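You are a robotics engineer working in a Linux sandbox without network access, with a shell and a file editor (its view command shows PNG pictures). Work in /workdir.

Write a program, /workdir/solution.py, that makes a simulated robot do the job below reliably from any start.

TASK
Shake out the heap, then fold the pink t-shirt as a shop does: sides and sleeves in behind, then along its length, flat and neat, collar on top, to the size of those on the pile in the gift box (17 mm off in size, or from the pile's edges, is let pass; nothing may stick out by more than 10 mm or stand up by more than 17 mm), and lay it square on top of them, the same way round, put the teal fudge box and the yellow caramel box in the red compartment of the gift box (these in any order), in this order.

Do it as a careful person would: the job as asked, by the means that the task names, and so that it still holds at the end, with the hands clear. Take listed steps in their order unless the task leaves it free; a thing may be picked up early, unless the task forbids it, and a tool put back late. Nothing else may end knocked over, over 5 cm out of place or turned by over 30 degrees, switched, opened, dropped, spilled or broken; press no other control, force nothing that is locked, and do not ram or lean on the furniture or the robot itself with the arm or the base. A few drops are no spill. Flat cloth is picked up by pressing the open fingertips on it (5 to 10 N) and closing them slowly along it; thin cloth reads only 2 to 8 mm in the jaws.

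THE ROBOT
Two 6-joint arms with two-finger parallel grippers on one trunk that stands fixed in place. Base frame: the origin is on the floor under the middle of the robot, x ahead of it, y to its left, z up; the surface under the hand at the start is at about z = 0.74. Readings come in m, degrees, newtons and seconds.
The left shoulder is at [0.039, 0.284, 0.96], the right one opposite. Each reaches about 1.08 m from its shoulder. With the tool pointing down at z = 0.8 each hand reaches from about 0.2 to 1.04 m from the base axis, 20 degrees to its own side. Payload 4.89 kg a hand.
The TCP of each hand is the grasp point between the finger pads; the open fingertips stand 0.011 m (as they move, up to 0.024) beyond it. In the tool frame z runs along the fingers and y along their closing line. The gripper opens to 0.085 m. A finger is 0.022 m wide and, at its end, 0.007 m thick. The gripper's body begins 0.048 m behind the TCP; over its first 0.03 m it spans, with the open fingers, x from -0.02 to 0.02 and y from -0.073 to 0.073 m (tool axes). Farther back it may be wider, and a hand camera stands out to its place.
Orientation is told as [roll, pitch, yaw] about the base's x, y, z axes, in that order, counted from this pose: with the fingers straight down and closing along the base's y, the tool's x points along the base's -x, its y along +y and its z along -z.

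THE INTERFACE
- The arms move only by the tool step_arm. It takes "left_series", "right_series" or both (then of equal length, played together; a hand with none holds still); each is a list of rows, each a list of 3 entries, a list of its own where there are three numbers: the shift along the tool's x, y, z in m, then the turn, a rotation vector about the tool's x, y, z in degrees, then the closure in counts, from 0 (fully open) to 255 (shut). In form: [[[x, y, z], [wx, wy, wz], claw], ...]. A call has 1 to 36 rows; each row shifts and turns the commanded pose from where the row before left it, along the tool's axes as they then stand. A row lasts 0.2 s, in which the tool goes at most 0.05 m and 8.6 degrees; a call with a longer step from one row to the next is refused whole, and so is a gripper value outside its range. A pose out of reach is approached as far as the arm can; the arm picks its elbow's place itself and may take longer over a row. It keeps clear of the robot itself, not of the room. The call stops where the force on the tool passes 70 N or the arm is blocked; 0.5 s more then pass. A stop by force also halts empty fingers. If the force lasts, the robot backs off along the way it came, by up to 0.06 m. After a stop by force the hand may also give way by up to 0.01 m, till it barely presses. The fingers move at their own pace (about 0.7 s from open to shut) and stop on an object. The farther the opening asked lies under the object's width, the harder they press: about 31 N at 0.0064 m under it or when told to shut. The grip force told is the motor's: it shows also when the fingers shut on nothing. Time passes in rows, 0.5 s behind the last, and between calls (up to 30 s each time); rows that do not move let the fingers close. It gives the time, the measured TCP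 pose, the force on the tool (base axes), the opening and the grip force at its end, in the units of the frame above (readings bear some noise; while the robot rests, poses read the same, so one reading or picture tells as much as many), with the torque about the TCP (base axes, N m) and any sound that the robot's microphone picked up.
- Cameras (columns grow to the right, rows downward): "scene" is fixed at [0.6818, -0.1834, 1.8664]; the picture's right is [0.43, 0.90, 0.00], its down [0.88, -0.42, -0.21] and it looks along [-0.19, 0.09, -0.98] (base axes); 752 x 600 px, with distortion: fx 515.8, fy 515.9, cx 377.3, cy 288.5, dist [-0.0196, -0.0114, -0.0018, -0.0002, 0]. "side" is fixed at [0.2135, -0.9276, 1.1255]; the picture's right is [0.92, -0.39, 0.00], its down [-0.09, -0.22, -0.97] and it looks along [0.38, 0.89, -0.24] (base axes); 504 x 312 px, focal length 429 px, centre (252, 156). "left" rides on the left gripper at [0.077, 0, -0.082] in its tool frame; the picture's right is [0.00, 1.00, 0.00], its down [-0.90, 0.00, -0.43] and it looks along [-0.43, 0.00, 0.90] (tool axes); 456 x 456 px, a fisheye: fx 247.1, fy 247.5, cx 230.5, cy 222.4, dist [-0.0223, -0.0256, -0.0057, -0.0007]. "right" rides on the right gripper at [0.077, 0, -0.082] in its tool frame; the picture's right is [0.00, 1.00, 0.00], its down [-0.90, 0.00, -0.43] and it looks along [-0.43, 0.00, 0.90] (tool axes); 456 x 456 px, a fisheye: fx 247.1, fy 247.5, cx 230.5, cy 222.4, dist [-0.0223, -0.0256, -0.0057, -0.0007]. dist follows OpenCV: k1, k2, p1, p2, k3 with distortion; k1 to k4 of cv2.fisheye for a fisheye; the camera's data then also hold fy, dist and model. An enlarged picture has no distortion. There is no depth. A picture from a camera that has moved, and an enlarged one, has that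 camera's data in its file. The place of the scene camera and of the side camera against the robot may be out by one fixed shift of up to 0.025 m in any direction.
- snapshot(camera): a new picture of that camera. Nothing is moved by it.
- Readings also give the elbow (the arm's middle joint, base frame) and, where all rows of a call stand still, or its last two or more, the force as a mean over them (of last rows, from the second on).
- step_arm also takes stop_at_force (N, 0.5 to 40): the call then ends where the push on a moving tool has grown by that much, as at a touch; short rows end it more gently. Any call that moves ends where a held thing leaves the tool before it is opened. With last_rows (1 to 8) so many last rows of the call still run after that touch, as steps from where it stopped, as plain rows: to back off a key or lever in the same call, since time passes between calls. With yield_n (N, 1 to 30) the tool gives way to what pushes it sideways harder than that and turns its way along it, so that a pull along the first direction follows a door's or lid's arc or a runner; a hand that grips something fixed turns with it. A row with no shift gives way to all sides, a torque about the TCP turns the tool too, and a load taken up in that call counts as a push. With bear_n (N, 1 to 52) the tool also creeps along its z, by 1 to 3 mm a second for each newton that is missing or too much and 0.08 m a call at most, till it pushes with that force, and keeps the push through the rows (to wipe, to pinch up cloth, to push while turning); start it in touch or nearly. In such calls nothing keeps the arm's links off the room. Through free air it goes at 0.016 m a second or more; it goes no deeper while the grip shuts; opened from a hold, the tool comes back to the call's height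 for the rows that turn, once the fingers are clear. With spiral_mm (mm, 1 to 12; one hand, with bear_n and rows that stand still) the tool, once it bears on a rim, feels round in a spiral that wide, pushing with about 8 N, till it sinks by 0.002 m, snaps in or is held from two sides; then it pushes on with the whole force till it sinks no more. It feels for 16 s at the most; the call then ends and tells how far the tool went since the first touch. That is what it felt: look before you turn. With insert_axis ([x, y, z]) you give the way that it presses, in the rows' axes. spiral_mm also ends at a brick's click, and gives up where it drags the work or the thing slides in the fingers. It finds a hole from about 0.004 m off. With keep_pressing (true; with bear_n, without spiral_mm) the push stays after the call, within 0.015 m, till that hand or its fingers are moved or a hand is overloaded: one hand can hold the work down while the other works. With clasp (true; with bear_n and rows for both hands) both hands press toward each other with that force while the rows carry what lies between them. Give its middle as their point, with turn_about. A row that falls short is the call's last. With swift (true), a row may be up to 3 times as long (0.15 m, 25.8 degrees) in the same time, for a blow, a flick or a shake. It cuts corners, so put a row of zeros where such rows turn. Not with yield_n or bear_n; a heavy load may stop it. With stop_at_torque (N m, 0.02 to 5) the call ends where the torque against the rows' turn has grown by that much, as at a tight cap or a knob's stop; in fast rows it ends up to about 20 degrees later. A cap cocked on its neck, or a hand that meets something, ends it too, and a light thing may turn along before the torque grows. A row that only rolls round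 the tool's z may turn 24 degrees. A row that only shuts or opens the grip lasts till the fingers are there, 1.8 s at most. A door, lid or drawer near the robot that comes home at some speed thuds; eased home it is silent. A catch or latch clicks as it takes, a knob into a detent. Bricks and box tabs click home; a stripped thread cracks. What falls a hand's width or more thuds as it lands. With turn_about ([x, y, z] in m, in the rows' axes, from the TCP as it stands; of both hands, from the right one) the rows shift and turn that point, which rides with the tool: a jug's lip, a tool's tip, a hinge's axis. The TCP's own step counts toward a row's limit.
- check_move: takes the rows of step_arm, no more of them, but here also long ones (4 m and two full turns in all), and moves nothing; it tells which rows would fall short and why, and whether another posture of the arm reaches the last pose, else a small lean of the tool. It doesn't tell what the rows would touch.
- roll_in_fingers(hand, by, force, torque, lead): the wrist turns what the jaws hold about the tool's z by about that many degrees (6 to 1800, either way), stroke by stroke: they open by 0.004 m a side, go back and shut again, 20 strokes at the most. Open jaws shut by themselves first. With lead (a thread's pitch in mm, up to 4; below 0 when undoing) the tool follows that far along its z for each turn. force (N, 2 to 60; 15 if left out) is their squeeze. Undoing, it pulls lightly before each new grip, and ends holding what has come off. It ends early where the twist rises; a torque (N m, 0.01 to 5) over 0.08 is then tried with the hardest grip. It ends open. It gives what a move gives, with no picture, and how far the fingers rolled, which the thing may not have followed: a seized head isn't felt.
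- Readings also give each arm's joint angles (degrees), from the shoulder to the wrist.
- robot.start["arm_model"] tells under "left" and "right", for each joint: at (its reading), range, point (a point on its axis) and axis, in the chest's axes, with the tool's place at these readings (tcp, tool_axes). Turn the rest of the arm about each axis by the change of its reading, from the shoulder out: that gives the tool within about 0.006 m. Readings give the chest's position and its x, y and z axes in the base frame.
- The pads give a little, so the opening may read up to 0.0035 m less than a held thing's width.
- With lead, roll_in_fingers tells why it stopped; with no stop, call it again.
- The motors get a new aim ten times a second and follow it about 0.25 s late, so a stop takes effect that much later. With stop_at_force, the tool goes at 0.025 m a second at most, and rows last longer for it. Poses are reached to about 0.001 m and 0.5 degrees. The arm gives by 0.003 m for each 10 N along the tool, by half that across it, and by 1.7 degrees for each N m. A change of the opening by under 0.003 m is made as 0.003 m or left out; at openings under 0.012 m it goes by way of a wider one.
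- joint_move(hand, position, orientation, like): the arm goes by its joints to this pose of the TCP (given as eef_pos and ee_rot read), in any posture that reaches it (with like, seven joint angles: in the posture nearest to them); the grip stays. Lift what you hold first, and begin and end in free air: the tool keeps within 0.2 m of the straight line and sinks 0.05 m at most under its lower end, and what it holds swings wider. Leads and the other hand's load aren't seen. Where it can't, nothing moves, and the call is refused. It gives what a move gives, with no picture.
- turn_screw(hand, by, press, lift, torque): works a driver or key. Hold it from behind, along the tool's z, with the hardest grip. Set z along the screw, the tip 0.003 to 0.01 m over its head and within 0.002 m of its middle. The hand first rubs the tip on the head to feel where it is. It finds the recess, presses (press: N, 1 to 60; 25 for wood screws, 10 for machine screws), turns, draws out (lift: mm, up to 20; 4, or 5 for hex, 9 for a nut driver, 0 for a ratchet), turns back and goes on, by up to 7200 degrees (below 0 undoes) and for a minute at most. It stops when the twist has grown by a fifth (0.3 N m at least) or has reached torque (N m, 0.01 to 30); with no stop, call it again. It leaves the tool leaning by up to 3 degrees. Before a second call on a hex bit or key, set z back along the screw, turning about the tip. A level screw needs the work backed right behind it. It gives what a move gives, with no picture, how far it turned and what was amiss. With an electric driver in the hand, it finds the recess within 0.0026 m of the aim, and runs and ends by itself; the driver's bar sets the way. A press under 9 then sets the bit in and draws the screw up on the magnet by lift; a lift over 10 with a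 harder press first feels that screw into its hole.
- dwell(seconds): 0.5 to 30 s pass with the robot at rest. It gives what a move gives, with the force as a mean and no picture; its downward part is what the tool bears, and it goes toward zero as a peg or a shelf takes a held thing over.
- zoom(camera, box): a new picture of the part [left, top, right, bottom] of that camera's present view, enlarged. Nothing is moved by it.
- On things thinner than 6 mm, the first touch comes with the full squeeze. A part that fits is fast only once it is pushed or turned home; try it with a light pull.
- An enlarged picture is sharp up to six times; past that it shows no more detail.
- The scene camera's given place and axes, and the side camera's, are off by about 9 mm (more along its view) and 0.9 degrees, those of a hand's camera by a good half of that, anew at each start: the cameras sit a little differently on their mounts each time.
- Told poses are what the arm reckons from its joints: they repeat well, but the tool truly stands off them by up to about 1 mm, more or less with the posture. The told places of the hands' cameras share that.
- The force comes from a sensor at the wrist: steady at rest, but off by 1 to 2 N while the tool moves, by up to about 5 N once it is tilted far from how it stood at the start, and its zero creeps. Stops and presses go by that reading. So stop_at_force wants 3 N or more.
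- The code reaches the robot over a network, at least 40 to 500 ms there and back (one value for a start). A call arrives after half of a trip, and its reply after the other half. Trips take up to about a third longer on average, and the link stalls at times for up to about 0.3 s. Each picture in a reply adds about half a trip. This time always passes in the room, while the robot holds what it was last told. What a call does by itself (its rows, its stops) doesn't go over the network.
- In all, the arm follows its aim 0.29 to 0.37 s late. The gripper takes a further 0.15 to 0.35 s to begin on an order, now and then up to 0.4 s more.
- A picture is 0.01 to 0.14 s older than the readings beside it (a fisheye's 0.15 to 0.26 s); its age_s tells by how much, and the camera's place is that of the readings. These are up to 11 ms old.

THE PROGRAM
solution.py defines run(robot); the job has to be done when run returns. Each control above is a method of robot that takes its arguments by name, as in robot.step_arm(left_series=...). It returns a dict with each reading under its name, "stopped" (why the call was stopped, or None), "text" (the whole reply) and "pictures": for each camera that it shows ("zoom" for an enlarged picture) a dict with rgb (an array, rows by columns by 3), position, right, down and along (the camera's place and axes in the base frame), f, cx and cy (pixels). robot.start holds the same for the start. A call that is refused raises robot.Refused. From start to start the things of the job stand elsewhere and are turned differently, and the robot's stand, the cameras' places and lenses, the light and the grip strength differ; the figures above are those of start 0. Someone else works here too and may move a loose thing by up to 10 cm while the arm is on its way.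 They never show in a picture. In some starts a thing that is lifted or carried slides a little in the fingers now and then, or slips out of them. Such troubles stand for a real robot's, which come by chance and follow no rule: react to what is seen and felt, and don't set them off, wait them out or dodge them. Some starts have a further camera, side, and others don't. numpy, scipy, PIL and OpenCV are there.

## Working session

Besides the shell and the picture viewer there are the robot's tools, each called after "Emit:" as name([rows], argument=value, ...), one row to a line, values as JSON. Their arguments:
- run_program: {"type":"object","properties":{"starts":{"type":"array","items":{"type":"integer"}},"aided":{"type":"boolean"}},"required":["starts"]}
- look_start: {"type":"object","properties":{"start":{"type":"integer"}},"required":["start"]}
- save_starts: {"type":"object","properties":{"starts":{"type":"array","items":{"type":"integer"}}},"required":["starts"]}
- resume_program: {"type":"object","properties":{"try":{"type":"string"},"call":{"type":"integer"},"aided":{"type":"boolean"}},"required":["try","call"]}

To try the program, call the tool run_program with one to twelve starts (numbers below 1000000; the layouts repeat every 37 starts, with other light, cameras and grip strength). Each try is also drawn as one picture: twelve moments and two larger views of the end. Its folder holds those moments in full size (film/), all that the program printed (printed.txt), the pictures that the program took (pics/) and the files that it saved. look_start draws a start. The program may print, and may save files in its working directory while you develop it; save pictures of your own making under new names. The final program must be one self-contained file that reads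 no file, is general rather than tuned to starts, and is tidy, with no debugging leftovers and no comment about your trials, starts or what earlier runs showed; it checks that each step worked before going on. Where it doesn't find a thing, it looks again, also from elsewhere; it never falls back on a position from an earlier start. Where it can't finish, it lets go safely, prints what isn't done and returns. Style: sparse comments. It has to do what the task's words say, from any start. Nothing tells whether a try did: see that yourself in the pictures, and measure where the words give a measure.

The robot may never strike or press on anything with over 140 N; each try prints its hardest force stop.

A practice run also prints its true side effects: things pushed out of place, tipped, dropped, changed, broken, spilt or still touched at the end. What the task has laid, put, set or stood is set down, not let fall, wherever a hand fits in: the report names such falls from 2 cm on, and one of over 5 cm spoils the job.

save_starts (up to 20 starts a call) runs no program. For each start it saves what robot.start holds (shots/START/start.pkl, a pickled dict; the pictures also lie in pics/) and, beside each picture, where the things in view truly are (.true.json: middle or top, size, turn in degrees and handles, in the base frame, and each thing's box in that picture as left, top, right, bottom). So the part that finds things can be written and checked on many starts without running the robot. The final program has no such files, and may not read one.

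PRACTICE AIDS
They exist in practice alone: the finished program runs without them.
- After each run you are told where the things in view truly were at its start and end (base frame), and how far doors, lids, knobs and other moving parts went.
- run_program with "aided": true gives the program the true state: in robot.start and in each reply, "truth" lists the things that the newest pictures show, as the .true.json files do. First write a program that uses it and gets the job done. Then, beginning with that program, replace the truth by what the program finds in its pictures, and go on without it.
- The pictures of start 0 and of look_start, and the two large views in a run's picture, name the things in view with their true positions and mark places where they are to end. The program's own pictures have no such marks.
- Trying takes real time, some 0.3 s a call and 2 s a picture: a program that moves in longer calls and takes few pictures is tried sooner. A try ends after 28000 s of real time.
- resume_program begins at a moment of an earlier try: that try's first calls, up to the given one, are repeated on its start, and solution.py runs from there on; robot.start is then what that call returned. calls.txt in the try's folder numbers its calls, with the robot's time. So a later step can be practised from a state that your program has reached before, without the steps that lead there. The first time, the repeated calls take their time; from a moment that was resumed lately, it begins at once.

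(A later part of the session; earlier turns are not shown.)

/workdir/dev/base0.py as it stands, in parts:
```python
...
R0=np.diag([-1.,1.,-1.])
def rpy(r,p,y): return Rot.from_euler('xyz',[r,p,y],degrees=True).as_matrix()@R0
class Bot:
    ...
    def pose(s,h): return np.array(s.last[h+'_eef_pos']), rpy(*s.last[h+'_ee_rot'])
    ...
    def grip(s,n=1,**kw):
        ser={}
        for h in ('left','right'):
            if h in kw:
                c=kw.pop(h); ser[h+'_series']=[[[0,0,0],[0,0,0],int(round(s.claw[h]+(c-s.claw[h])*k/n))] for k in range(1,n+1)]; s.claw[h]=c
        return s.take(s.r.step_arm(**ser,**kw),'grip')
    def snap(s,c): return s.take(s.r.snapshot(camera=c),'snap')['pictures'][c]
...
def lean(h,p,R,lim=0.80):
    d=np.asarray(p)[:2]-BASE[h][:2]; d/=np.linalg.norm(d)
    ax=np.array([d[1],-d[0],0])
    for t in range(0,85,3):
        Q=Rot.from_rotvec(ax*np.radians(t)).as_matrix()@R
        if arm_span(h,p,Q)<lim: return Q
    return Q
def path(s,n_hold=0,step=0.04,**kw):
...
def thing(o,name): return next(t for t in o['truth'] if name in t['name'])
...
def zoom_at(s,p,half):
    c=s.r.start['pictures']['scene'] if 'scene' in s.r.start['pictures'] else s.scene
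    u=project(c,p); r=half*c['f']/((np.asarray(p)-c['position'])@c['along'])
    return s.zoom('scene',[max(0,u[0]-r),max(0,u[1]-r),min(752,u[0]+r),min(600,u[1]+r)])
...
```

Emit:
run_program(starts=[11,10,12,7], aided=true)

```text
start 11: the program ran to its end; ended at 36 s after 16 calls; force stops 0; side effects: none; picture: runs/004_start11/film.png
truly, at the start (base frame, m): pink t-shirt middle [0.659, -0.303, 0.772], its own corners (two of the hem, then the upper outer ends) [[0.642, -0.38, 0.741], [0.654, -0.308, 0.741], [0.767, -0.282, 0.741], [0.57, -0.334, 0.741]], the middle of its top edge [0.704, -0.228, 0.745], 21% lying open; teal fudge box middle [0.317, 0.307, 0.76], turned -86.0 degrees; red compartment of the gift box top [0.399, 0.253, 0.752], turned -86.0 degrees; yellow caramel box middle [0.325, 0.188, 0.76], turned -86.0 degrees; folded white t-shirt middle [0.562, 0.262, 0.783], turned -86.0 degrees; folded red t-shirt middle [0.57, 0.266, 0.762], turned -87.0 degrees; brown gift box middle [0.535, 0.262, 0.762], turned -86.0 degrees; present board middle [0.502, 0.26, 0.744], turned -86.0 degrees
truly, at the end (base frame, m): pink t-shirt middle [0.659, -0.303, 0.772], its own corners (two of the hem, then the upper outer ends) [[0.642, -0.38, 0.741], [0.654, -0.308, 0.741], [0.767, -0.282, 0.741], [0.57, -0.334, 0.741]], the middle of its top edge [0.704, -0.228, 0.745], 21% lying open; teal fudge box middle [0.317, 0.307, 0.76], turned -86.0 degrees; red compartment of the gift box top [0.399, 0.253, 0.752], turned -86.0 degrees; yellow caramel box middle [0.325, 0.188, 0.76], turned -86.0 degrees; folded white t-shirt middle [0.562, 0.262, 0.783], turned -86.0 degrees; brown gift box middle [0.535, 0.262, 0.762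], turned -86.0 degrees; present board middle [0.502, 0.26, 0.744], turned -86.0 degrees; folded red t-shirt middle [0.57, 0.266, 0.762], turned -87.0 degrees

[12] snap wall 46.3 t=None stop=None pics=['scene']
    T {'name': 'pink t-shirt', 'centre': [0.659, -0.303, 0.772], 'corners': [[0.544, -0.344, 0.743], [0.582, -0.386, 0.744], [0.785, -0.289, 0.748], [0.728, -0.219, 0.742]], 'top_z': 0.851, 'own_corners': [[0.642, -0.38, 0.741], [0.654, -0.308, 0.741], [0.767, -0.282, 0.741], [0.57, -0.334, 0.741]], 'lies_open': 0.21, 'neck': [0.704, -0.228, 0.745]}
span 0.5655756356657319
[13] path wall 55.2 t=30.3 stop=None pics=[]
     left [0.3467, 0.0604, 0.7743] [-0.1, -0.3, 4.0] [0.4, 0.2, 0.5] 0.0 27.1
     right [0.3844, -0.5012, 0.7764] [0.1, 0.1, 3.9] [0.7, 0.3, 0.5] 0.0 27.3
    T {'name': 'pink t-shirt', 'centre': [0.659, -0.303, 0.772], 'corners': [[0.544, -0.344, 0.743], [0.582, -0.386, 0.744], [0.785, -0.289, 0.748], [0.728, -0.219, 0.742]], 'top_z': 0.851, 'own_corners': [[0.642, -0.38, 0.741], [0.654, -0.308, 0.741], [0.767, -0.282, 0.741], [0.57, -0.334, 0.741]], 'lies_open': 0.21, 'neck': [0.704, -0.228, 0.745]}
[14] grip wall 58.5 t=32.0 stop=None pics=[]
     left [0.3469, 0.0604, 0.7744] [-0.1, -0.2, 4.0] [0.3, 0.1, 0.6] 0.0512 0.1
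     right [0.3845, -0.5011, 0.7765] [0.1, 0.2, 3.9] [0.8, 0.3, 0.4] 0.0512 0.0
    T {'name': 'pink t-shirt', 'centre': [0.659, -0.303, 0.772], 'corners': [[0.544, -0.344, 0.743], [0.582, -0.386, 0.744], [0.785, -0.289, 0.748], [0.728, -0.219, 0.742]], 'top_z': 0.851, 'own_corners': [[0.642, -0.38, 0.741], [0.654, -0.308, 0.741], [0.767, -0.282, 0.741], [0.57, -0.334, 0.741]], 'lies_open': 0.21, 'neck': [0.704, -0.228, 0.745]}
[15] path wall 63.5 t=35.6 stop=None pics=[]
     left [0.398, 0.4503, 1.1008] [0.2, 0.1, 0.4] [-0.1, -0.5, 0.0] 0.0512 0.1
     right [0.2999, -0.7008, 1.0981] [-0.1, 0.2, 0.1] [0.0, 0.2, -0.3] 0.0512 0.1
    T {'name': 'pink t-shirt', 'centre': [0.659, -0.303, 0.772], 'corners': [[0.544, -0.344, 0.743], [0.582, -0.386, 0.744], [0.785, -0.289, 0.748], [0.728, -0.219, 0.742]], 'top_z': 0.851, 'own_corners': [[0.642, -0.38, 0.741], [0.654, -0.308, 0.741], [0.767, -0.282, 0.741], [0.57, -0.334, 0.741]], 'lies_open': 0.21, 'neck': [0.704, -0.228, 0.745]}
[16] zoom wall 65.9 t=None stop=None pics=['zoom']
    T {'name': 'pink t-shirt', 'centre': [0.659, -0.303, 0.772], 'corners': [[0.544, -0.344, 0.743], [0.582, -0.386, 0.744], [0.785, -0.289, 0.748], [0.728, -0.219, 0.742]], 'top_z': 0.851, 'own_corners': [[0.642, -0.38, 0.741], [0.654, -0.308, 0.741], [0.767, -0.282, 0.741], [0.57, -0.334, 0.741]], 'lies_open': 0.21, 'neck': [0.704, -0.228, 0.745]}

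start 10: the program ran to its end; ended at 38 s after 16 calls; force stops 0; side effects: none; picture: runs/004_start10/film.png
truly, at the start (base frame, m): pink t-shirt middle [0.557, -0.312, 0.772], its own corners (two of the hem, then the upper outer ends) [[0.517, -0.381, 0.741], [0.55, -0.316, 0.741], [0.666, -0.326, 0.741], [0.462, -0.315, 0.741]], the middle of its top edge [0.622, -0.255, 0.745], 21% lying open; teal fudge box middle [0.841, 0.407, 0.76], turned 8.0 degrees; red compartment of the gift box top [0.848, 0.286, 0.752], turned -132.0 degrees; yellow caramel box middle [0.749, 0.293, 0.76], turned -132.0 degrees
truly, at the end (base frame, m): pink t-shirt middle [0.557, -0.312, 0.772], its own corners (two of the hem, then the upper outer ends) [[0.517, -0.381, 0.741], [0.55, -0.316, 0.741], [0.666, -0.326, 0.741], [0.462, -0.315, 0.741]], the middle of its top edge [0.622, -0.255, 0.745], 21% lying open; teal fudge box middle [0.841, 0.407, 0.76], turned 8.0 degrees; red compartment of the gift box top [0.848, 0.286, 0.752], turned -132.0 degrees; yellow caramel box middle [0.749, 0.293, 0.76], turned -132.0 degrees
t=None stop=None pics=['scene']
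    T {'name': 'pink t-shirt', 'centre': [0.557, -0.312, 0.772], 'corners': [[0.435, -0.316, 0.743], [0.459, -0.368, 0.744], [0.681, -0.338, 0.748], [0.648, -0.254, 0.742]], 'top_z': 0.851, 'own_corners': [[0.517, -0.381, 0.741], [0.55, -0.316, 0.741], [0.666, -0.326, 0.741], [0.462, -0.315, 0.741]], 'lies_open': 0.21, 'neck': [0.622, -0.255, 0.745]}
span 0.3648715400236673
[13] path wall 50.6 t=29.2 stop=None pics=[]
     left [0.9368, -0.1869, 1.1809] [20.7, -76.2, -53.3] [2.8, -0.9, -1.1] 0.0 19.4
     right [0.7109, -0.4696, 1.1899] [0.1, 0.0, -42.0] [-0.2, -0.1, -0.3] 0.0 19.2
    T {'name': 'pink t-shirt', 'centre': [0.557, -0.312, 0.772], 'corners': [[0.435, -0.316, 0.743], [0.459, -0.368, 0.744], [0.681, -0.338, 0.748], [0.648, -0.254, 0.742]], 'top_z': 0.851, 'own_corners': [[0.517, -0.381, 0.741], [0.55, -0.316, 0.741], [0.666, -0.326, 0.741], [0.462, -0.315, 0.741]], 'lies_open': 0.21, 'neck': [0.622, -0.255, 0.745]}
[14] grip wall 52.8 t=30.9 stop=None pics=[]
     left [0.9368, -0.187, 1.1807] [20.8, -76.3, -53.4] [2.6, -0.7, -1.6] 0.0521 0.0
     right [0.7109, -0.4697, 1.19] [0.1, 0.0, -42.0] [0.2, 0.2, -0.1] 0.0517 0.1
    T {'name': 'pink t-shirt', 'centre': [0.557, -0.312, 0.772], 'corners': [[0.435, -0.316, 0.743], [0.459, -0.368, 0.744], [0.681, -0.338, 0.748], [0.648, -0.254, 0.742]], 'top_z': 0.851, 'own_corners': [[0.517, -0.381, 0.741], [0.55, -0.316, 0.741], [0.666, -0.326, 0.741], [0.462, -0.315, 0.741]], 'lies_open': 0.21, 'neck': [0.622, -0.255, 0.745]}
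[15] path wall 61.6 t=37.8 stop=None pics=[]
     left [0.4019, 0.4511, 1.0981] [0.1, -0.2, 0.1] [-0.2, 0.7, 0.0] 0.0521 0.1
     right [0.3, -0.7006, 1.0995] [0.0, -0.2, -0.1] [0.3, 0.5, -0.1] 0.0517 0.1
    T {'name': 'pink t-shirt', 'centre': [0.557, -0.312, 0.772], 'corners': [[0.435, -0.316, 0.743], [0.459, -0.368, 0.744], [0.681, -0.338, 0.748], [0.648, -0.254, 0.742]], 'top_z': 0.851, 'own_corners': [[0.517, -0.381, 0.741], [0.55, -0.316, 0.741], [0.666, -0.326, 0.741], [0.462, -0.315, 0.741]], 'lies_open': 0.21, 'neck': [0.622, -0.255, 0.745]}
[16] zoom wall 64.0 t=None stop=None pics=['zoom']
    T {'name': 'pink t-shirt', 'centre': [0.557, -0.312, 0.772], 'corners': [[0.435, -0.316, 0.743], [0.459, -0.368, 0.744], [0.681, -0.338, 0.748], [0.648, -0.254, 0.742]], 'top_z': 0.851, 'own_corners': [[0.517, -0.381, 0.741], [0.55, -0.316, 0.741], [0.666, -0.326, 0.741], [0.462, -0.315, 0.741]], 'lies_open': 0.21, 'neck': [0.622, -0.255, 0.745]}

start 12: the program ran to its end; ended at 33 s after 12 calls; force stops 0; side effects: none; picture: runs/004_start12/film.png
truly, at the start (base frame, m): pink t-shirt middle [0.575, -0.413, 0.772], its own corners (two of the hem, then the upper outer ends) [[0.554, -0.49, 0.741], [0.57, -0.418, 0.741], [0.684, -0.397, 0.741], [0.485, -0.441, 0.741]], the middle of its top edge [0.623, -0.341, 0.745], 21% lying open; teal fudge box middle [0.271, 0.239, 0.76], turned -88.0 degrees; red compartment of the gift box top [0.351, 0.181, 0.752], turned -88.0 degrees; yellow caramel box middle [0.264, 0.135, 0.76], turned 62.0 degrees; folded white t-shirt middle [0.514, 0.184, 0.783], turned -88.0 degrees; folded red t-shirt middle [0.522, 0.186, 0.762], turned -89.0 degrees; brown gift box middle [0.487, 0.185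, 0.762], turned -88.0 degrees; present board middle [0.454, 0.184, 0.744], turned -88.0 degrees
truly, at the end (base frame, m): pink t-shirt middle [0.482, -0.279, 0.755], its own corners (two of the hem, then the upper outer ends) [[0.624, -0.445, 0.747], [0.514, -0.298, 0.746], [0.371, -0.105, 0.754], [0.596, -0.397, 0.741]], the middle of its top edge [0.507, -0.25, 0.79], 33% lying open; teal fudge box middle [0.271, 0.239, 0.76], turned -88.0 degrees; red compartment of the gift box top [0.351, 0.181, 0.752], turned -88.0 degrees; yellow caramel box middle [0.264, 0.135, 0.76], turned 62.0 degrees; folded white t-shirt middle [0.514, 0.184, 0.783], turned -88.0 degrees; red checked napkin middle [0.643, 0.613, 0.76], its own corners [[0.538, 0.636, 0.741], [0.593, 0.562, 0.741], [0.604, 0.533, 0.741], [0.755, 0.683, 0.741]], 26% lying open; folded red t-shirt middle [0.522, 0.186, 0.762], turned -89.0 degrees; brown gift box middle [0.487, 0.185, 0.762], turned -88.0 degrees; present board middle [0.454, 0.184, 0.744], turned -88.0 degrees
 -0.377, 1.143]}
[8] snap wall 180.4 t=None stop=None pics=['left']
    T {'name': 'pink t-shirt', 'centre': [0.604, -0.364, 1.137], 'corners': [[0.528, -0.334, 0.936], [0.578, -0.43, 1.009], [0.654, -0.422, 1.02], [0.642, -0.315, 1.346]], 'top_z': 1.39, 'own_corners': [[0.614, -0.393, 0.93], [0.573, -0.342, 1.085], [0.643, -0.341, 1.355], [0.552, -0.34, 0.936]], 'lies_open': 0.1, 'neck': [0.655, -0.376, 1.142]}
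[9] path wall 252.7 t=26.0 stop=None pics=[]
     left [0.4494, 0.4505, 1.0496] [-0.1, 0.1, 0.0] [-0.3, 0.1, -0.1] 0.0852 0.0
     right [0.3488, -0.1203, 0.7778] [0.0, -0.5, 0.1] [0.3, -0.4, -0.1] 0.0029 22.3
    T {'name': 'pink t-shirt', 'centre': [0.482, -0.278, 0.755], 'corners': [[0.325, -0.122, 0.746], [0.537, -0.441, 0.752], [0.633, -0.413, 0.756], [0.381, -0.083, 0.742]], 'top_z': 0.799, 'own_corners': [[0.624, -0.444, 0.748], [0.514, -0.298, 0.746], [0.374, -0.106, 0.753], [0.596, -0.397, 0.741]], 'lies_open': 0.32, 'neck': [0.505, -0.249, 0.79]}
[10] grip wall 271.9 t=27.9 stop=None pics=[]
     left [0.4493, 0.4504, 1.0496] [-0.1, 0.1, 0.0] [-0.1, 0.0, -0.2] 0.0852 0.1
     right [0.349, -0.1205, 0.7779] [0.1, -0.5, 0.0] [0.3, -0.2, 0.0] 0.0524 0.0
    T {'name': 'pink t-shirt', 'centre': [0.482, -0.28, 0.755], 'corners': [[0.31, -0.135, 0.76], [0.538, -0.441, 0.751], [0.633, -0.413, 0.756], [0.381, -0.089, 0.745]], 'top_z': 0.799, 'own_corners': [[0.624, -0.445, 0.747], [0.514, -0.298, 0.746], [0.372, -0.113, 0.756], [0.596, -0.397, 0.741]], 'lies_open': 0.32, 'neck': [0.507, -0.25, 0.79]}
[11] path wall 287.6 t=32.1 stop=None pics=[]
     left [0.4498, 0.4504, 1.0494] [-0.2, 0.1, 0.0] [-0.2, -0.1, 0.0] 0.0852 0.0
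     right [0.301, -0.6991, 1.1016] [-0.2, 0.2, 0.1] [0.0, 0.1, -0.5] 0.0524 0.0
    T {'name': 'pink t-shirt', 'centre': [0.482, -0.279, 0.755], 'corners': [[0.305, -0.139, 0.751], [0.538, -0.441, 0.751], [0.633, -0.413, 0.756], [0.379, -0.085, 0.742]], 'top_z': 0.799, 'own_corners': [[0.624, -0.445, 0.747], [0.514, -0.298, 0.746], [0.371, -0.105, 0.754], [0.596, -0.397, 0.741]], 'lies_open': 0.33, 'neck': [0.507, -0.25, 0.79]}
[12] zoom wall 290.8 t=None stop=None pics=['zoom']
    T {'name': 'pink t-shirt', 'centre': [0.482, -0.279, 0.755], 'corners': [[0.305, -0.139, 0.751], [0.538, -0.441, 0.751], [0.633, -0.413, 0.756], [0.379, -0.085, 0.742]], 'top_z': 0.799, 'own_corners': [[0.624, -0.445, 0.747], [0.514, -0.298, 0.746], [0.371, -0.105, 0.754], [0.596, -0.397, 0.741]], 'lies_open': 0.33, 'neck': [0.507, -0.25, 0.79]}

start 7: the program ran to its end; ended at 31 s after 12 calls; force stops 0; side effects: none; picture: runs/004_start7/film.png
truly, at the start (base frame, m): pink t-shirt middle [0.742, -0.312, 0.772], its own corners (two of the hem, then the upper outer ends) [[0.726, -0.389, 0.741], [0.737, -0.317, 0.741], [0.85, -0.29, 0.741], [0.653, -0.345, 0.741]], the middle of its top edge [0.785, -0.237, 0.745], 21% lying open; teal fudge box middle [0.383, 0.39, 0.76], turned -93.0 degrees; red compartment of the gift box top [0.459, 0.327, 0.752], turned -93.0 degrees; yellow caramel box middle [0.378, 0.27, 0.76], turned -93.0 degrees; folded white t-shirt middle [0.622, 0.318, 0.783], turned -92.0 degrees; folded red t-shirt middle [0.628, 0.317, 0.762], turned -93.0 degrees; brown gift box middle [0.595, 0.321, 0.762], turned -93.0 degrees; present board middle [0.562, 0.322, 0.744], turned -93.0 degrees
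truly, at the end (base frame, m): pink t-shirt middle [0.534, -0.146, 0.753], its own corners (two of the hem, then the upper outer ends) [[0.703, -0.293, 0.755], [0.536, -0.155, 0.746], [0.42, 0.046, 0.743], [0.6, -0.286, 0.741]], the middle of its top edge [0.568, -0.106, 0.743], 38% lying open; teal fudge box middle [0.383, 0.39, 0.76], turned -93.0 degrees; red compartment of the gift box top [0.459, 0.327, 0.752], turned -93.0 degrees; yellow caramel box middle [0.378, 0.27, 0.76], turned -93.0 degrees; folded white t-shirt middle [0.622, 0.318, 0.783], turned -92.0 degrees; present board middle [0.562, 0.322, 0.744], turned -93.0 degrees; brown gift box middle [0.595, 0.321, 0.762], turned -93.0 degrees; folded red t-shirt middle [0.628, 0.317, 0.762], turned -93.0 degrees
ck': [0.714, -0.247, 1.145]}
[8] snap wall 162.0 t=None stop=None pics=['left']
    T {'name': 'pink t-shirt', 'centre': [0.671, -0.234, 1.136], 'corners': [[0.624, -0.181, 0.943], [0.621, -0.302, 1.006], [0.73, -0.285, 1.008], [0.705, -0.168, 1.041]], 'top_z': 1.382, 'own_corners': [[0.685, -0.273, 0.927], [0.688, -0.181, 1.083], [0.688, -0.232, 1.357], [0.645, -0.181, 0.935]], 'lies_open': 0.1, 'neck': [0.715, -0.25, 1.145]}
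[9] path wall 240.3 t=24.3 stop=None pics=[]
     left [0.4502, 0.4498, 1.05] [0.0, 0.0, -0.1] [-0.9, -0.1, -0.2] 0.0853 0.1
     right [0.4292, 0.028, 0.7792] [0.1, -0.1, -0.2] [0.2, -0.3, -0.5] 0.0036 23.7
    T {'name': 'pink t-shirt', 'centre': [0.534, -0.144, 0.754], 'corners': [[0.395, 0.018, 0.761], [0.554, -0.311, 0.749], [0.703, -0.292, 0.755], [0.434, 0.038, 0.747]], 'top_z': 0.782, 'own_corners': [[0.703, -0.292, 0.755], [0.536, -0.155, 0.746], [0.428, 0.029, 0.749], [0.6, -0.286, 0.741]], 'lies_open': 0.37, 'neck': [0.568, -0.105, 0.743]}
[10] grip wall 257.9 t=25.8 stop=None pics=[]
     left [0.4503, 0.4498, 1.0499] [0.0, 0.0, -0.1] [-0.6, 0.1, 0.0] 0.0853 0.0
     right [0.4293, 0.0279, 0.7793] [0.2, 0.0, -0.3] [0.1, -0.3, -0.2] 0.0517 0.0
    T {'name': 'pink t-shirt', 'centre': [0.534, -0.147, 0.754], 'corners': [[0.394, -0.004, 0.768], [0.555, -0.311, 0.747], [0.703, -0.293, 0.755], [0.422, 0.037, 0.757]], 'top_z': 0.789, 'own_corners': [[0.703, -0.293, 0.755], [0.536, -0.155, 0.745], [0.435, 0.023, 0.756], [0.6, -0.286, 0.741]], 'lies_open': 0.37, 'neck': [0.568, -0.106, 0.743]}
[11] path wall 275.5 t=30.5 stop=None pics=[]
     left [0.4504, 0.4499, 1.0498] [0.0, 0.0, -0.1] [-0.6, 0.0, -0.4] 0.0853 0.1
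     right [0.3014, -0.6987, 1.1031] [0.0, -0.2, 0.3] [0.0, 0.0, 0.4] 0.0517 0.1
    T {'name': 'pink t-shirt', 'centre': [0.534, -0.146, 0.753], 'corners': [[0.393, 0.032, 0.751], [0.555, -0.311, 0.748], [0.703, -0.293, 0.755], [0.422, 0.058, 0.742]], 'top_z': 0.78, 'own_corners': [[0.703, -0.293, 0.755], [0.536, -0.155, 0.746], [0.42, 0.046, 0.743], [0.6, -0.286, 0.741]], 'lies_open': 0.38, 'neck': [0.568, -0.106, 0.743]}
[12] zoom wall 278.3 t=None stop=None pics=['zoom']
    T {'name': 'pink t-shirt', 'centre': [0.534, -0.146, 0.753], 'corners': [[0.393, 0.032, 0.751], [0.555, -0.311, 0.748], [0.703, -0.293, 0.755], [0.422, 0.058, 0.742]], 'top_z': 0.78, 'own_corners': [[0.703, -0.293, 0.755], [0.536, -0.155, 0.746], [0.42, 0.046, 0.743], [0.6, -0.286, 0.741]], 'lies_open': 0.38, 'neck': [0.568, -0.106, 0.743]}
```

```bash
cd /workdir; ls runs
```

```text
002_start2
003_start0
004_start10
004_start11
004_start12
004_start7
```

```bash
cd /workdir; grep -v "^    T" runs/004_start11/printed.txt | cut -c1-400 | grep -v "joint\|elbow\|chest\|moment" | head -40; echo ======;  grep -v "^    T" runs/004_start12/printed.txt | cut -c1-400 | grep -v "joint\|elbow\|chest\|moment\|left" | head -50; ls runs/004_start12/pics; ls -la --time-style=full-iso runs/004*/printed.txt
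cat > dev/mont.py <<'EOF'
import sys,cv2,numpy as np
def mont(files,out='/workdir/dev/v.jpg',h=450,cols=3):
    ims=[cv2.imread(f) if isinstance(f,str) else f for f in files]
    ims=[cv2.resize(i,(int(i.shape[1]*h/i.shape[0]),h),interpolation=cv2.INTER_AREA) for i in ims]
    rows=[np.hstack(ims[i:i+cols]) for i in range(0,len(ims),cols)]
    W=max(r.shape[1] for r in rows)
    cv2.imwrite(out,np.vstack([np.pad(r,((0,0),(0,W-r.shape[1]),(0,0))) for r in rows]),[1,88])
if __name__=='__main__': mont(sys.argv[3:],h=int(sys.argv[1]),cols=int(sys.argv[2]))
EOF
python3 dev/mont.py 400 4 $(ls runs/004_start12/pics/*.png | grep -v /000) $(ls runs/004_start7/pics/*.png | grep -v /000 | tail -3)
```

```text
two True [ 0.74736769 -0.28581739  0.741     ] 11.003540851749506 [ 0.58133224 -0.33005281  0.741     ] 19.203973505500045
[1] path wall 4.0 t=3.2 stop=None pics=[]
     left [0.5885, -0.2311, 0.9665] [-7.0, -2.3, 16.1] [-0.9, 0.2, -0.1] 0.0483 0.1
     right [0.7173, -0.2818, 0.9578] [-0.2, -0.1, 9.5] [-0.2, 0.8, 0.7] 0.0483 0.0
[2] snap wall 5.6 t=None stop=None pics=['left']
[3] snap wall 7.0 t=None stop=None pics=['right']
[4] grip wall 8.6 t=4.7 stop=None pics=[]
     left [0.5889, -0.2314, 0.9611] [-7.1, -2.1, 16.1] [-0.5, 0.1, 0.2] 0.0483 0.1
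     right [0.7174, -0.2818, 0.9533] [-0.2, -0.2, 9.5] [-0.2, -0.3, 1.1] 0.0483 0.1
time: 4.7
left_eef_pos: [0.5889, -0.2314, 0.9611]
left_ee_rot: [-7.1, -2.1, 16.1]
left_ft_force: [-0.5, 0.1, 0.2]
left_mean force: [-0.73, 0.17, 0.41]
left_opening: 0.0483
left_grasp_force: 0.1
right_eef_pos: [0.7174, -0.2818, 0.9533]
right_ee_rot: [-0.2, -0.2, 9.5]
right_ft_force: [-0.2, -0.3, 1.1]
right_mean force: [0.05, 0.12, 0.62]
right_opening: 0.0483
right_grasp_force: 0.1
[5] grip wall 11.7 t=7.0 stop=None pics=[]
     left [0.5893, -0.2316, 0.9575] [-7.1, -2.1, 16.1] [-0.5, -0.2, 0.3] 0.0 27.2
     right [0.7176, -0.2819, 0.9492] [0.0, 0.2, 9.5] [0.3, 0.7, 0.2] 0.0 27.2
time: 7.0
left_eef_pos: [0.5893, -0.2316, 0.9575]
left_ee_rot: [-7.1, -2.1, 16.1]
left_ft_force: [-0.5, -0.2, 0.3]
left_mean force: [-0.55, -0.07, 0.5]
left_opening: 0.0
left_grasp_force: 27.2
right_eef_pos: [0.7176, -0.2819, 0.9492]
right_ee_rot: [0.0, 0.2, 9.5]
right_ft_force: [0.3, 0.7, 0.2]
right_mean force: [0.25, 0.39, 0.58]
right_opening: 0.0
right_grasp_force: 27.2
[6] snap wall 13.7 t=None stop=None pics=['left']
[7] snap wall 15.0 t=None stop=None pics=['right']
======
two False [ 0.66421205 -0.39990465  0.741     ] 8.35075253233137 [ 0.49645828 -0.4374352   0.741     ] 17.281498371816667
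[1] path wall 14.0 t=5.0 stop=None pics=[]
     right [0.6644, -0.3995, 0.7704] [-0.1, -0.1, -81.5] [0.2, -0.3, 0.8] 0.0484 0.3
[2] snap wall 18.8 t=None stop=None pics=['right']
[3] grip wall 34.2 t=6.5 stop=None pics=[]
     right [0.6644, -0.3997, 0.7681] [-0.2, -0.1, -81.5] [0.1, -0.2, 2.6] 0.0484 0.7
time: 6.5
right_eef_pos: [0.6644, -0.3997, 0.7681]
right_ee_rot: [-0.2, -0.1, -81.5]
right_ft_force: [0.1, -0.2, 2.6]
right_mean force: [0.12, -0.27, 1.98]
right_opening: 0.0484
right_grasp_force: 0.7
[4] grip wall 126.5 t=14.6 stop=None pics=[]
     right [0.6642, -0.3998, 0.768] [-0.3, 0.0, -81.6] [-1.8, -0.1, 7.0] 0.0076 2.5
time: 14.6
right_eef_pos: [0.6642, -0.3998, 0.768]
right_ee_rot: [-0.3, 0.0, -81.6]
right_ft_force: [-1.8, -0.1, 7.0]
right_mean force: [-1.6, -0.17, 6.99]
right_opening: 0.0076
right_grasp_force: 2.5
[5] snap wall 132.0 t=None stop=None pics=['right']
[6] path wall 172.6 t=19.1 stop=None pics=[]
     right [0.6212, -0.3597, 1.3864] [0.4, -3.0, 0.0] [-0.1, 0.3, -0.6] 0.0029 22.1
[7] snap wall 175.4 t=None stop=None pics=['side']
[9] path wall 252.7 t=26.0 stop=None pics=[]
     right [0.3488, -0.1203, 0.7778] [0.0, -0.5, 0.1] [0.3, -0.4, -0.1] 0.0029 22.3
[10] grip wall 271.9 t=27.9 stop=None pics=[]
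     right [0.349, -0.1205, 0.7779] [0.1, -0.5, 0.0] [0.3, -0.2, 0.0] 0.0524 0.0
[11] path wall 287.6 t=32.1 stop=None pics=[]
     right [0.301, -0.6991, 1.1016] [-0.2, 0.2, 0.1] [0.0, 0.1, -0.5] 0.0524 0.0
[12] zoom wall 290.8 t=None stop=None pics=['zoom']
000_left.json
000_left.png
000_right.json
000_right.png
000_scene.json
000_scene.png
000_side.json
000_side.png
002_right.json
002_right.png
007_right.json
007_right.png
009_side.json
009_side.png
010_left.json
010_left.png
017_zoom.json
017_zoom.png
-rw-r--r-- 1 agent agent 9588 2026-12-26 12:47:31.793168501 +0000 runs/004_start10/printed.txt
-rw-r--r-- 1 agent agent 9578 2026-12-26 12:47:37.161168260 +0000 runs/004_start11/printed.txt
-rw-r--r-- 1 agent agent 7702 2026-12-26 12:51:21.033158206 +0000 runs/004_start12/printed.txt
-rw-r--r-- 1 agent agent 7746 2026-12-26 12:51:08.977158748 +0000 runs/004_start7/printed.txt
```

View /workdir/dev/v.jpg

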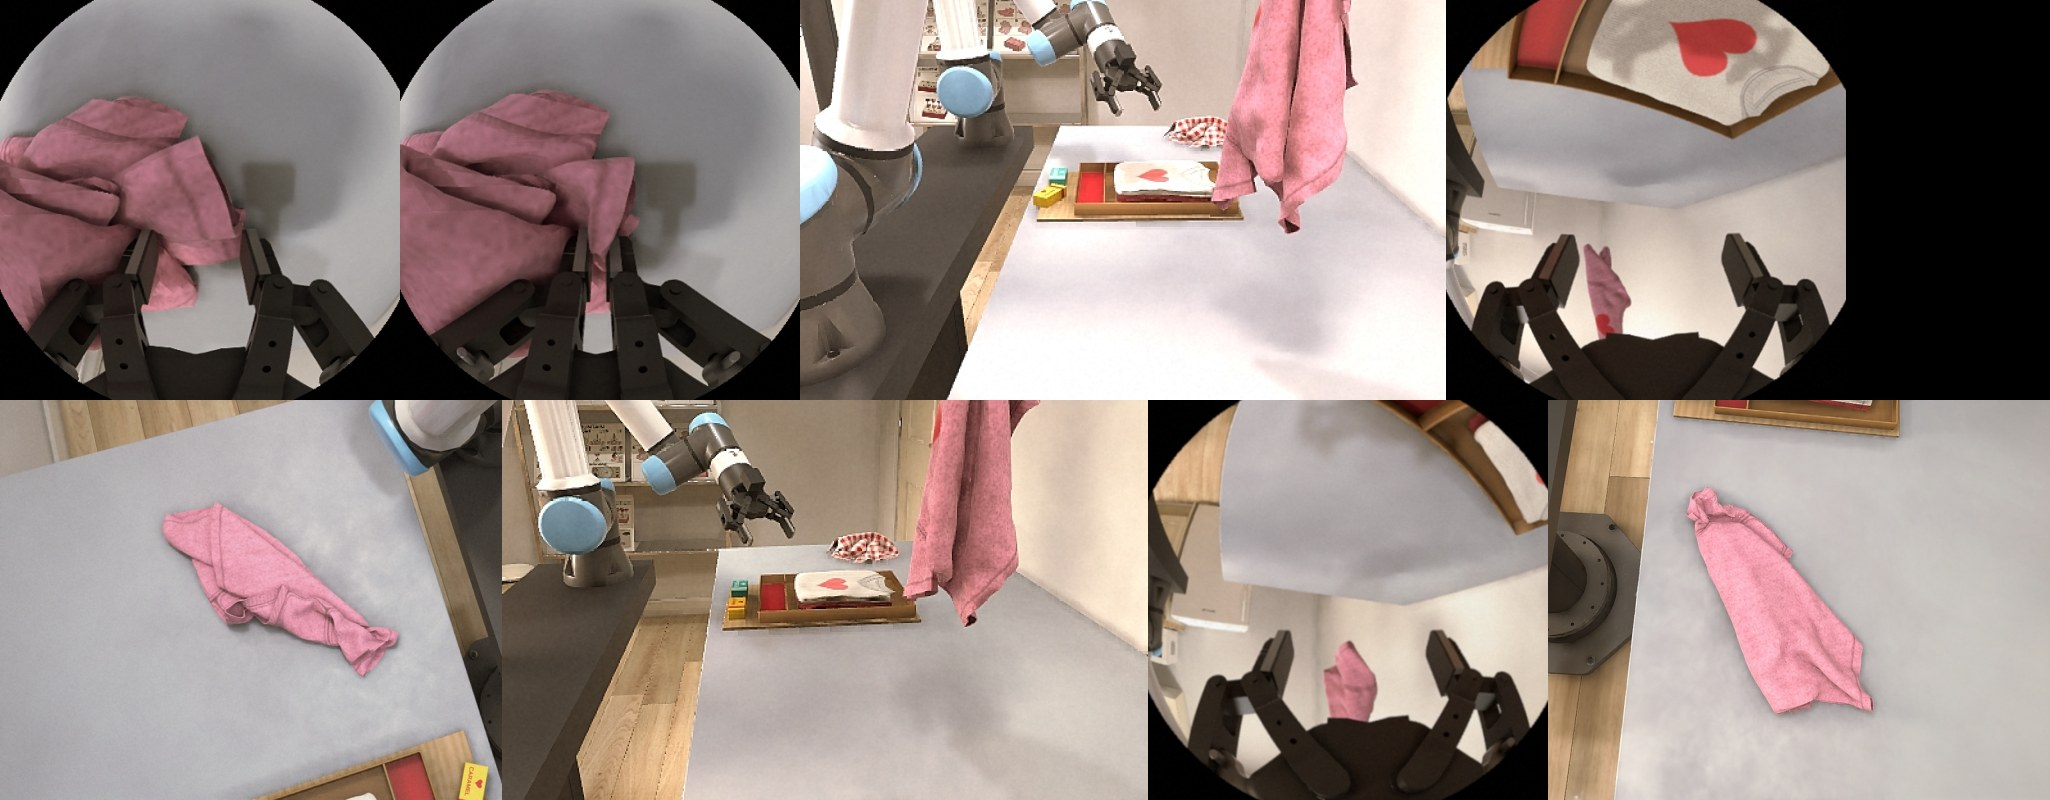

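```bash
cd /workdir; cat >> dev/base0.py <<'EOF'
_log=open('log.txt','w')
def print(*a):
    _log.write(' '.join(str(x) for x in a)+'\n'); _log.flush()
def take(s,o,what=''):
    if 'left_eef_pos' in o: s.last=o
    s.n+=1
    print(f"[{s.n}] {what} wall {time.time()-s.t0:.0f} t={o.get('time')} stop={o.get('stopped')}")
    for h in ('left','right'):
        if h+'_eef_pos' in o: print('    ',h,o[h+'_eef_pos'],o[h+'_ee_rot'],o[h+'_ft_force'],o[h+'_opening'],o[h+'_grasp_force'])
    for ln in o['text'].split('\n'):
        if ln and not ln.startswith(('left_','right_','time','chest','pictures','left joints allow','right joints allow','truth')): print('     >',ln[:300])
    for t in o.get('truth') or []:
        if 'pink' in t.get('name',''): print('    T',t['own_corners'],t['neck'],t['lies_open'],t['top_z']); s.T=t
    return o
Bot.take=take
def tip(claw):
    op=0.0852*(1-claw/255); return 0.024-0.013*(op/0.085)**2
EOF
cat > dev/e3.py <<'EOF'
def run(robot):
    b=Bot(robot)
    T=thing(robot.start,'pink'); cp=thing(robot.start,'compartment')
    var=int(round(cp['top'][0]*1000))%3; print('var',var)
    a=np.radians(cp['yaw']+90); f=np.array([np.cos(a),np.sin(a),0]); l=np.array([-f[1],f[0],0]); up=np.array([0,0,1.])
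    bc=np.array(cp['top'])+0.104*f; bc[2]=0.74
    W=lambda u,v,z: bc+u*f+v*l+z*up
    def grasp(T,i,k=0.02):
        c=np.array(T['centre']); P=np.array(T['own_corners'][i]); c[2]=P[2]=0.74
        d=(c-P)/np.linalg.norm(c-P); yaw=(np.degrees(np.arctan2(d[1],d[0]))+180)%180-90
        return P+k*d, yaw
    def pinch(**g):
        R={h:lean(h,p+0.03*up,rpy(0,0,y),0.81) for h,(p,y) in g.items()}
        tp=lambda h,c,z: g[h][0]+z*up-tip(c)*R[h][:,2]+0.011*abs(R[h][2,0])*up
        if var==0:
            b.path(step=0.048,**{h:[(p+0.15*up,lean(h,p+0.15*up,R[h]),110),(tp(h,110,0.02),R[h]),(tp(h,110,0.004),R[h])] for h,(p,y) in g.items()})
            b.grip(n=3,bear_n=7,**{h:255 for h in g})
        else:
            z=0.001 if var==1 else -0.001
            b.path(step=0.048,**{h:[(p+0.15*up,lean(h,p+0.15*up,R[h]),110),(tp(h,110,0.02),R[h]),(tp(h,110,0.008),R[h]),(tp(h,110,z),R[h])] for h,(p,y) in g.items()})
            b.path(**{h:[(tp(h,c,z),R[h],c) for c in (140,170,200,230,255,255)] for h in g})
    gA,yA=grasp(T,2)
    pinch(right=(gA,yA))
    p=W(-0.05,-0.3,0.04)
    b.path(step=0.048,right=[(gA+0.1*up,lean('right',gA+0.1*up,b.pose('right')[1])),(p+0.08*up,rpy(0,0,0)),(p,None),(p,None,100),(p,None),(p,None),(p+0.15*up,None),(W(-0.1,-0.7,0.3),R0)])
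    b.zoom_at(W(0.05,-0.5,0),0.33); T=b.T
    pinch(left=grasp(T,2),right=grasp(T,3))
    Rl=rpy(0,0,np.degrees(a)); 
    pl=W(0.1,-0.47+0.18,0.42); pr=W(0.1,-0.47-0.18,0.42)
    gl=b.pose('left')[0]+0.2*up; gr=b.pose('right')[0]+0.2*up
    b.path(step=0.048,right=[(gr,lean('right',gr,b.pose('right')[1])),(pr,lean('right',pr,Rl))],left=[(gl,lean('left',gl,b.pose('left')[1])),(pl,lean('left',pl,Rl))])
    o=b.path(right=[(pr-0.08*l,None)],left=[(pl+0.08*l,None)],stop_at_force=3)
    b.snap('side')
    s=np.linalg.norm(b.pose('left')[0]-b.pose('right')[0])/2-0.008; print('span',2*s)
    L=[];Rr=[]
    for u,z in ((0.28,0.42),(0.26,0.32),(-0.05,0.07),(-0.13,0.04)):
        for h,lst,sg in (('left',L,1),('right',Rr,-1)):
            p=W(u,-0.47+sg*s,z); lst.append((p,lean(h,p,Rl)))
    b.path(left=L,right=Rr)
    b.path(left=[(L[-1][0],None,100)]*3+[(L[-1][0]+0.15*up,None),([0.4,0.45,1.1],R0)],right=[(Rr[-1][0],None,100)]*3+[(Rr[-1][0]+0.15*up,None),([0.3,-0.7,1.1],R0)],step=0.048)
    b.zoom_at(W(0.05,-0.47,0),0.3)
EOF
cat dev/base0.py dev/e3.py > solution.py
```

```text
(no output)
```

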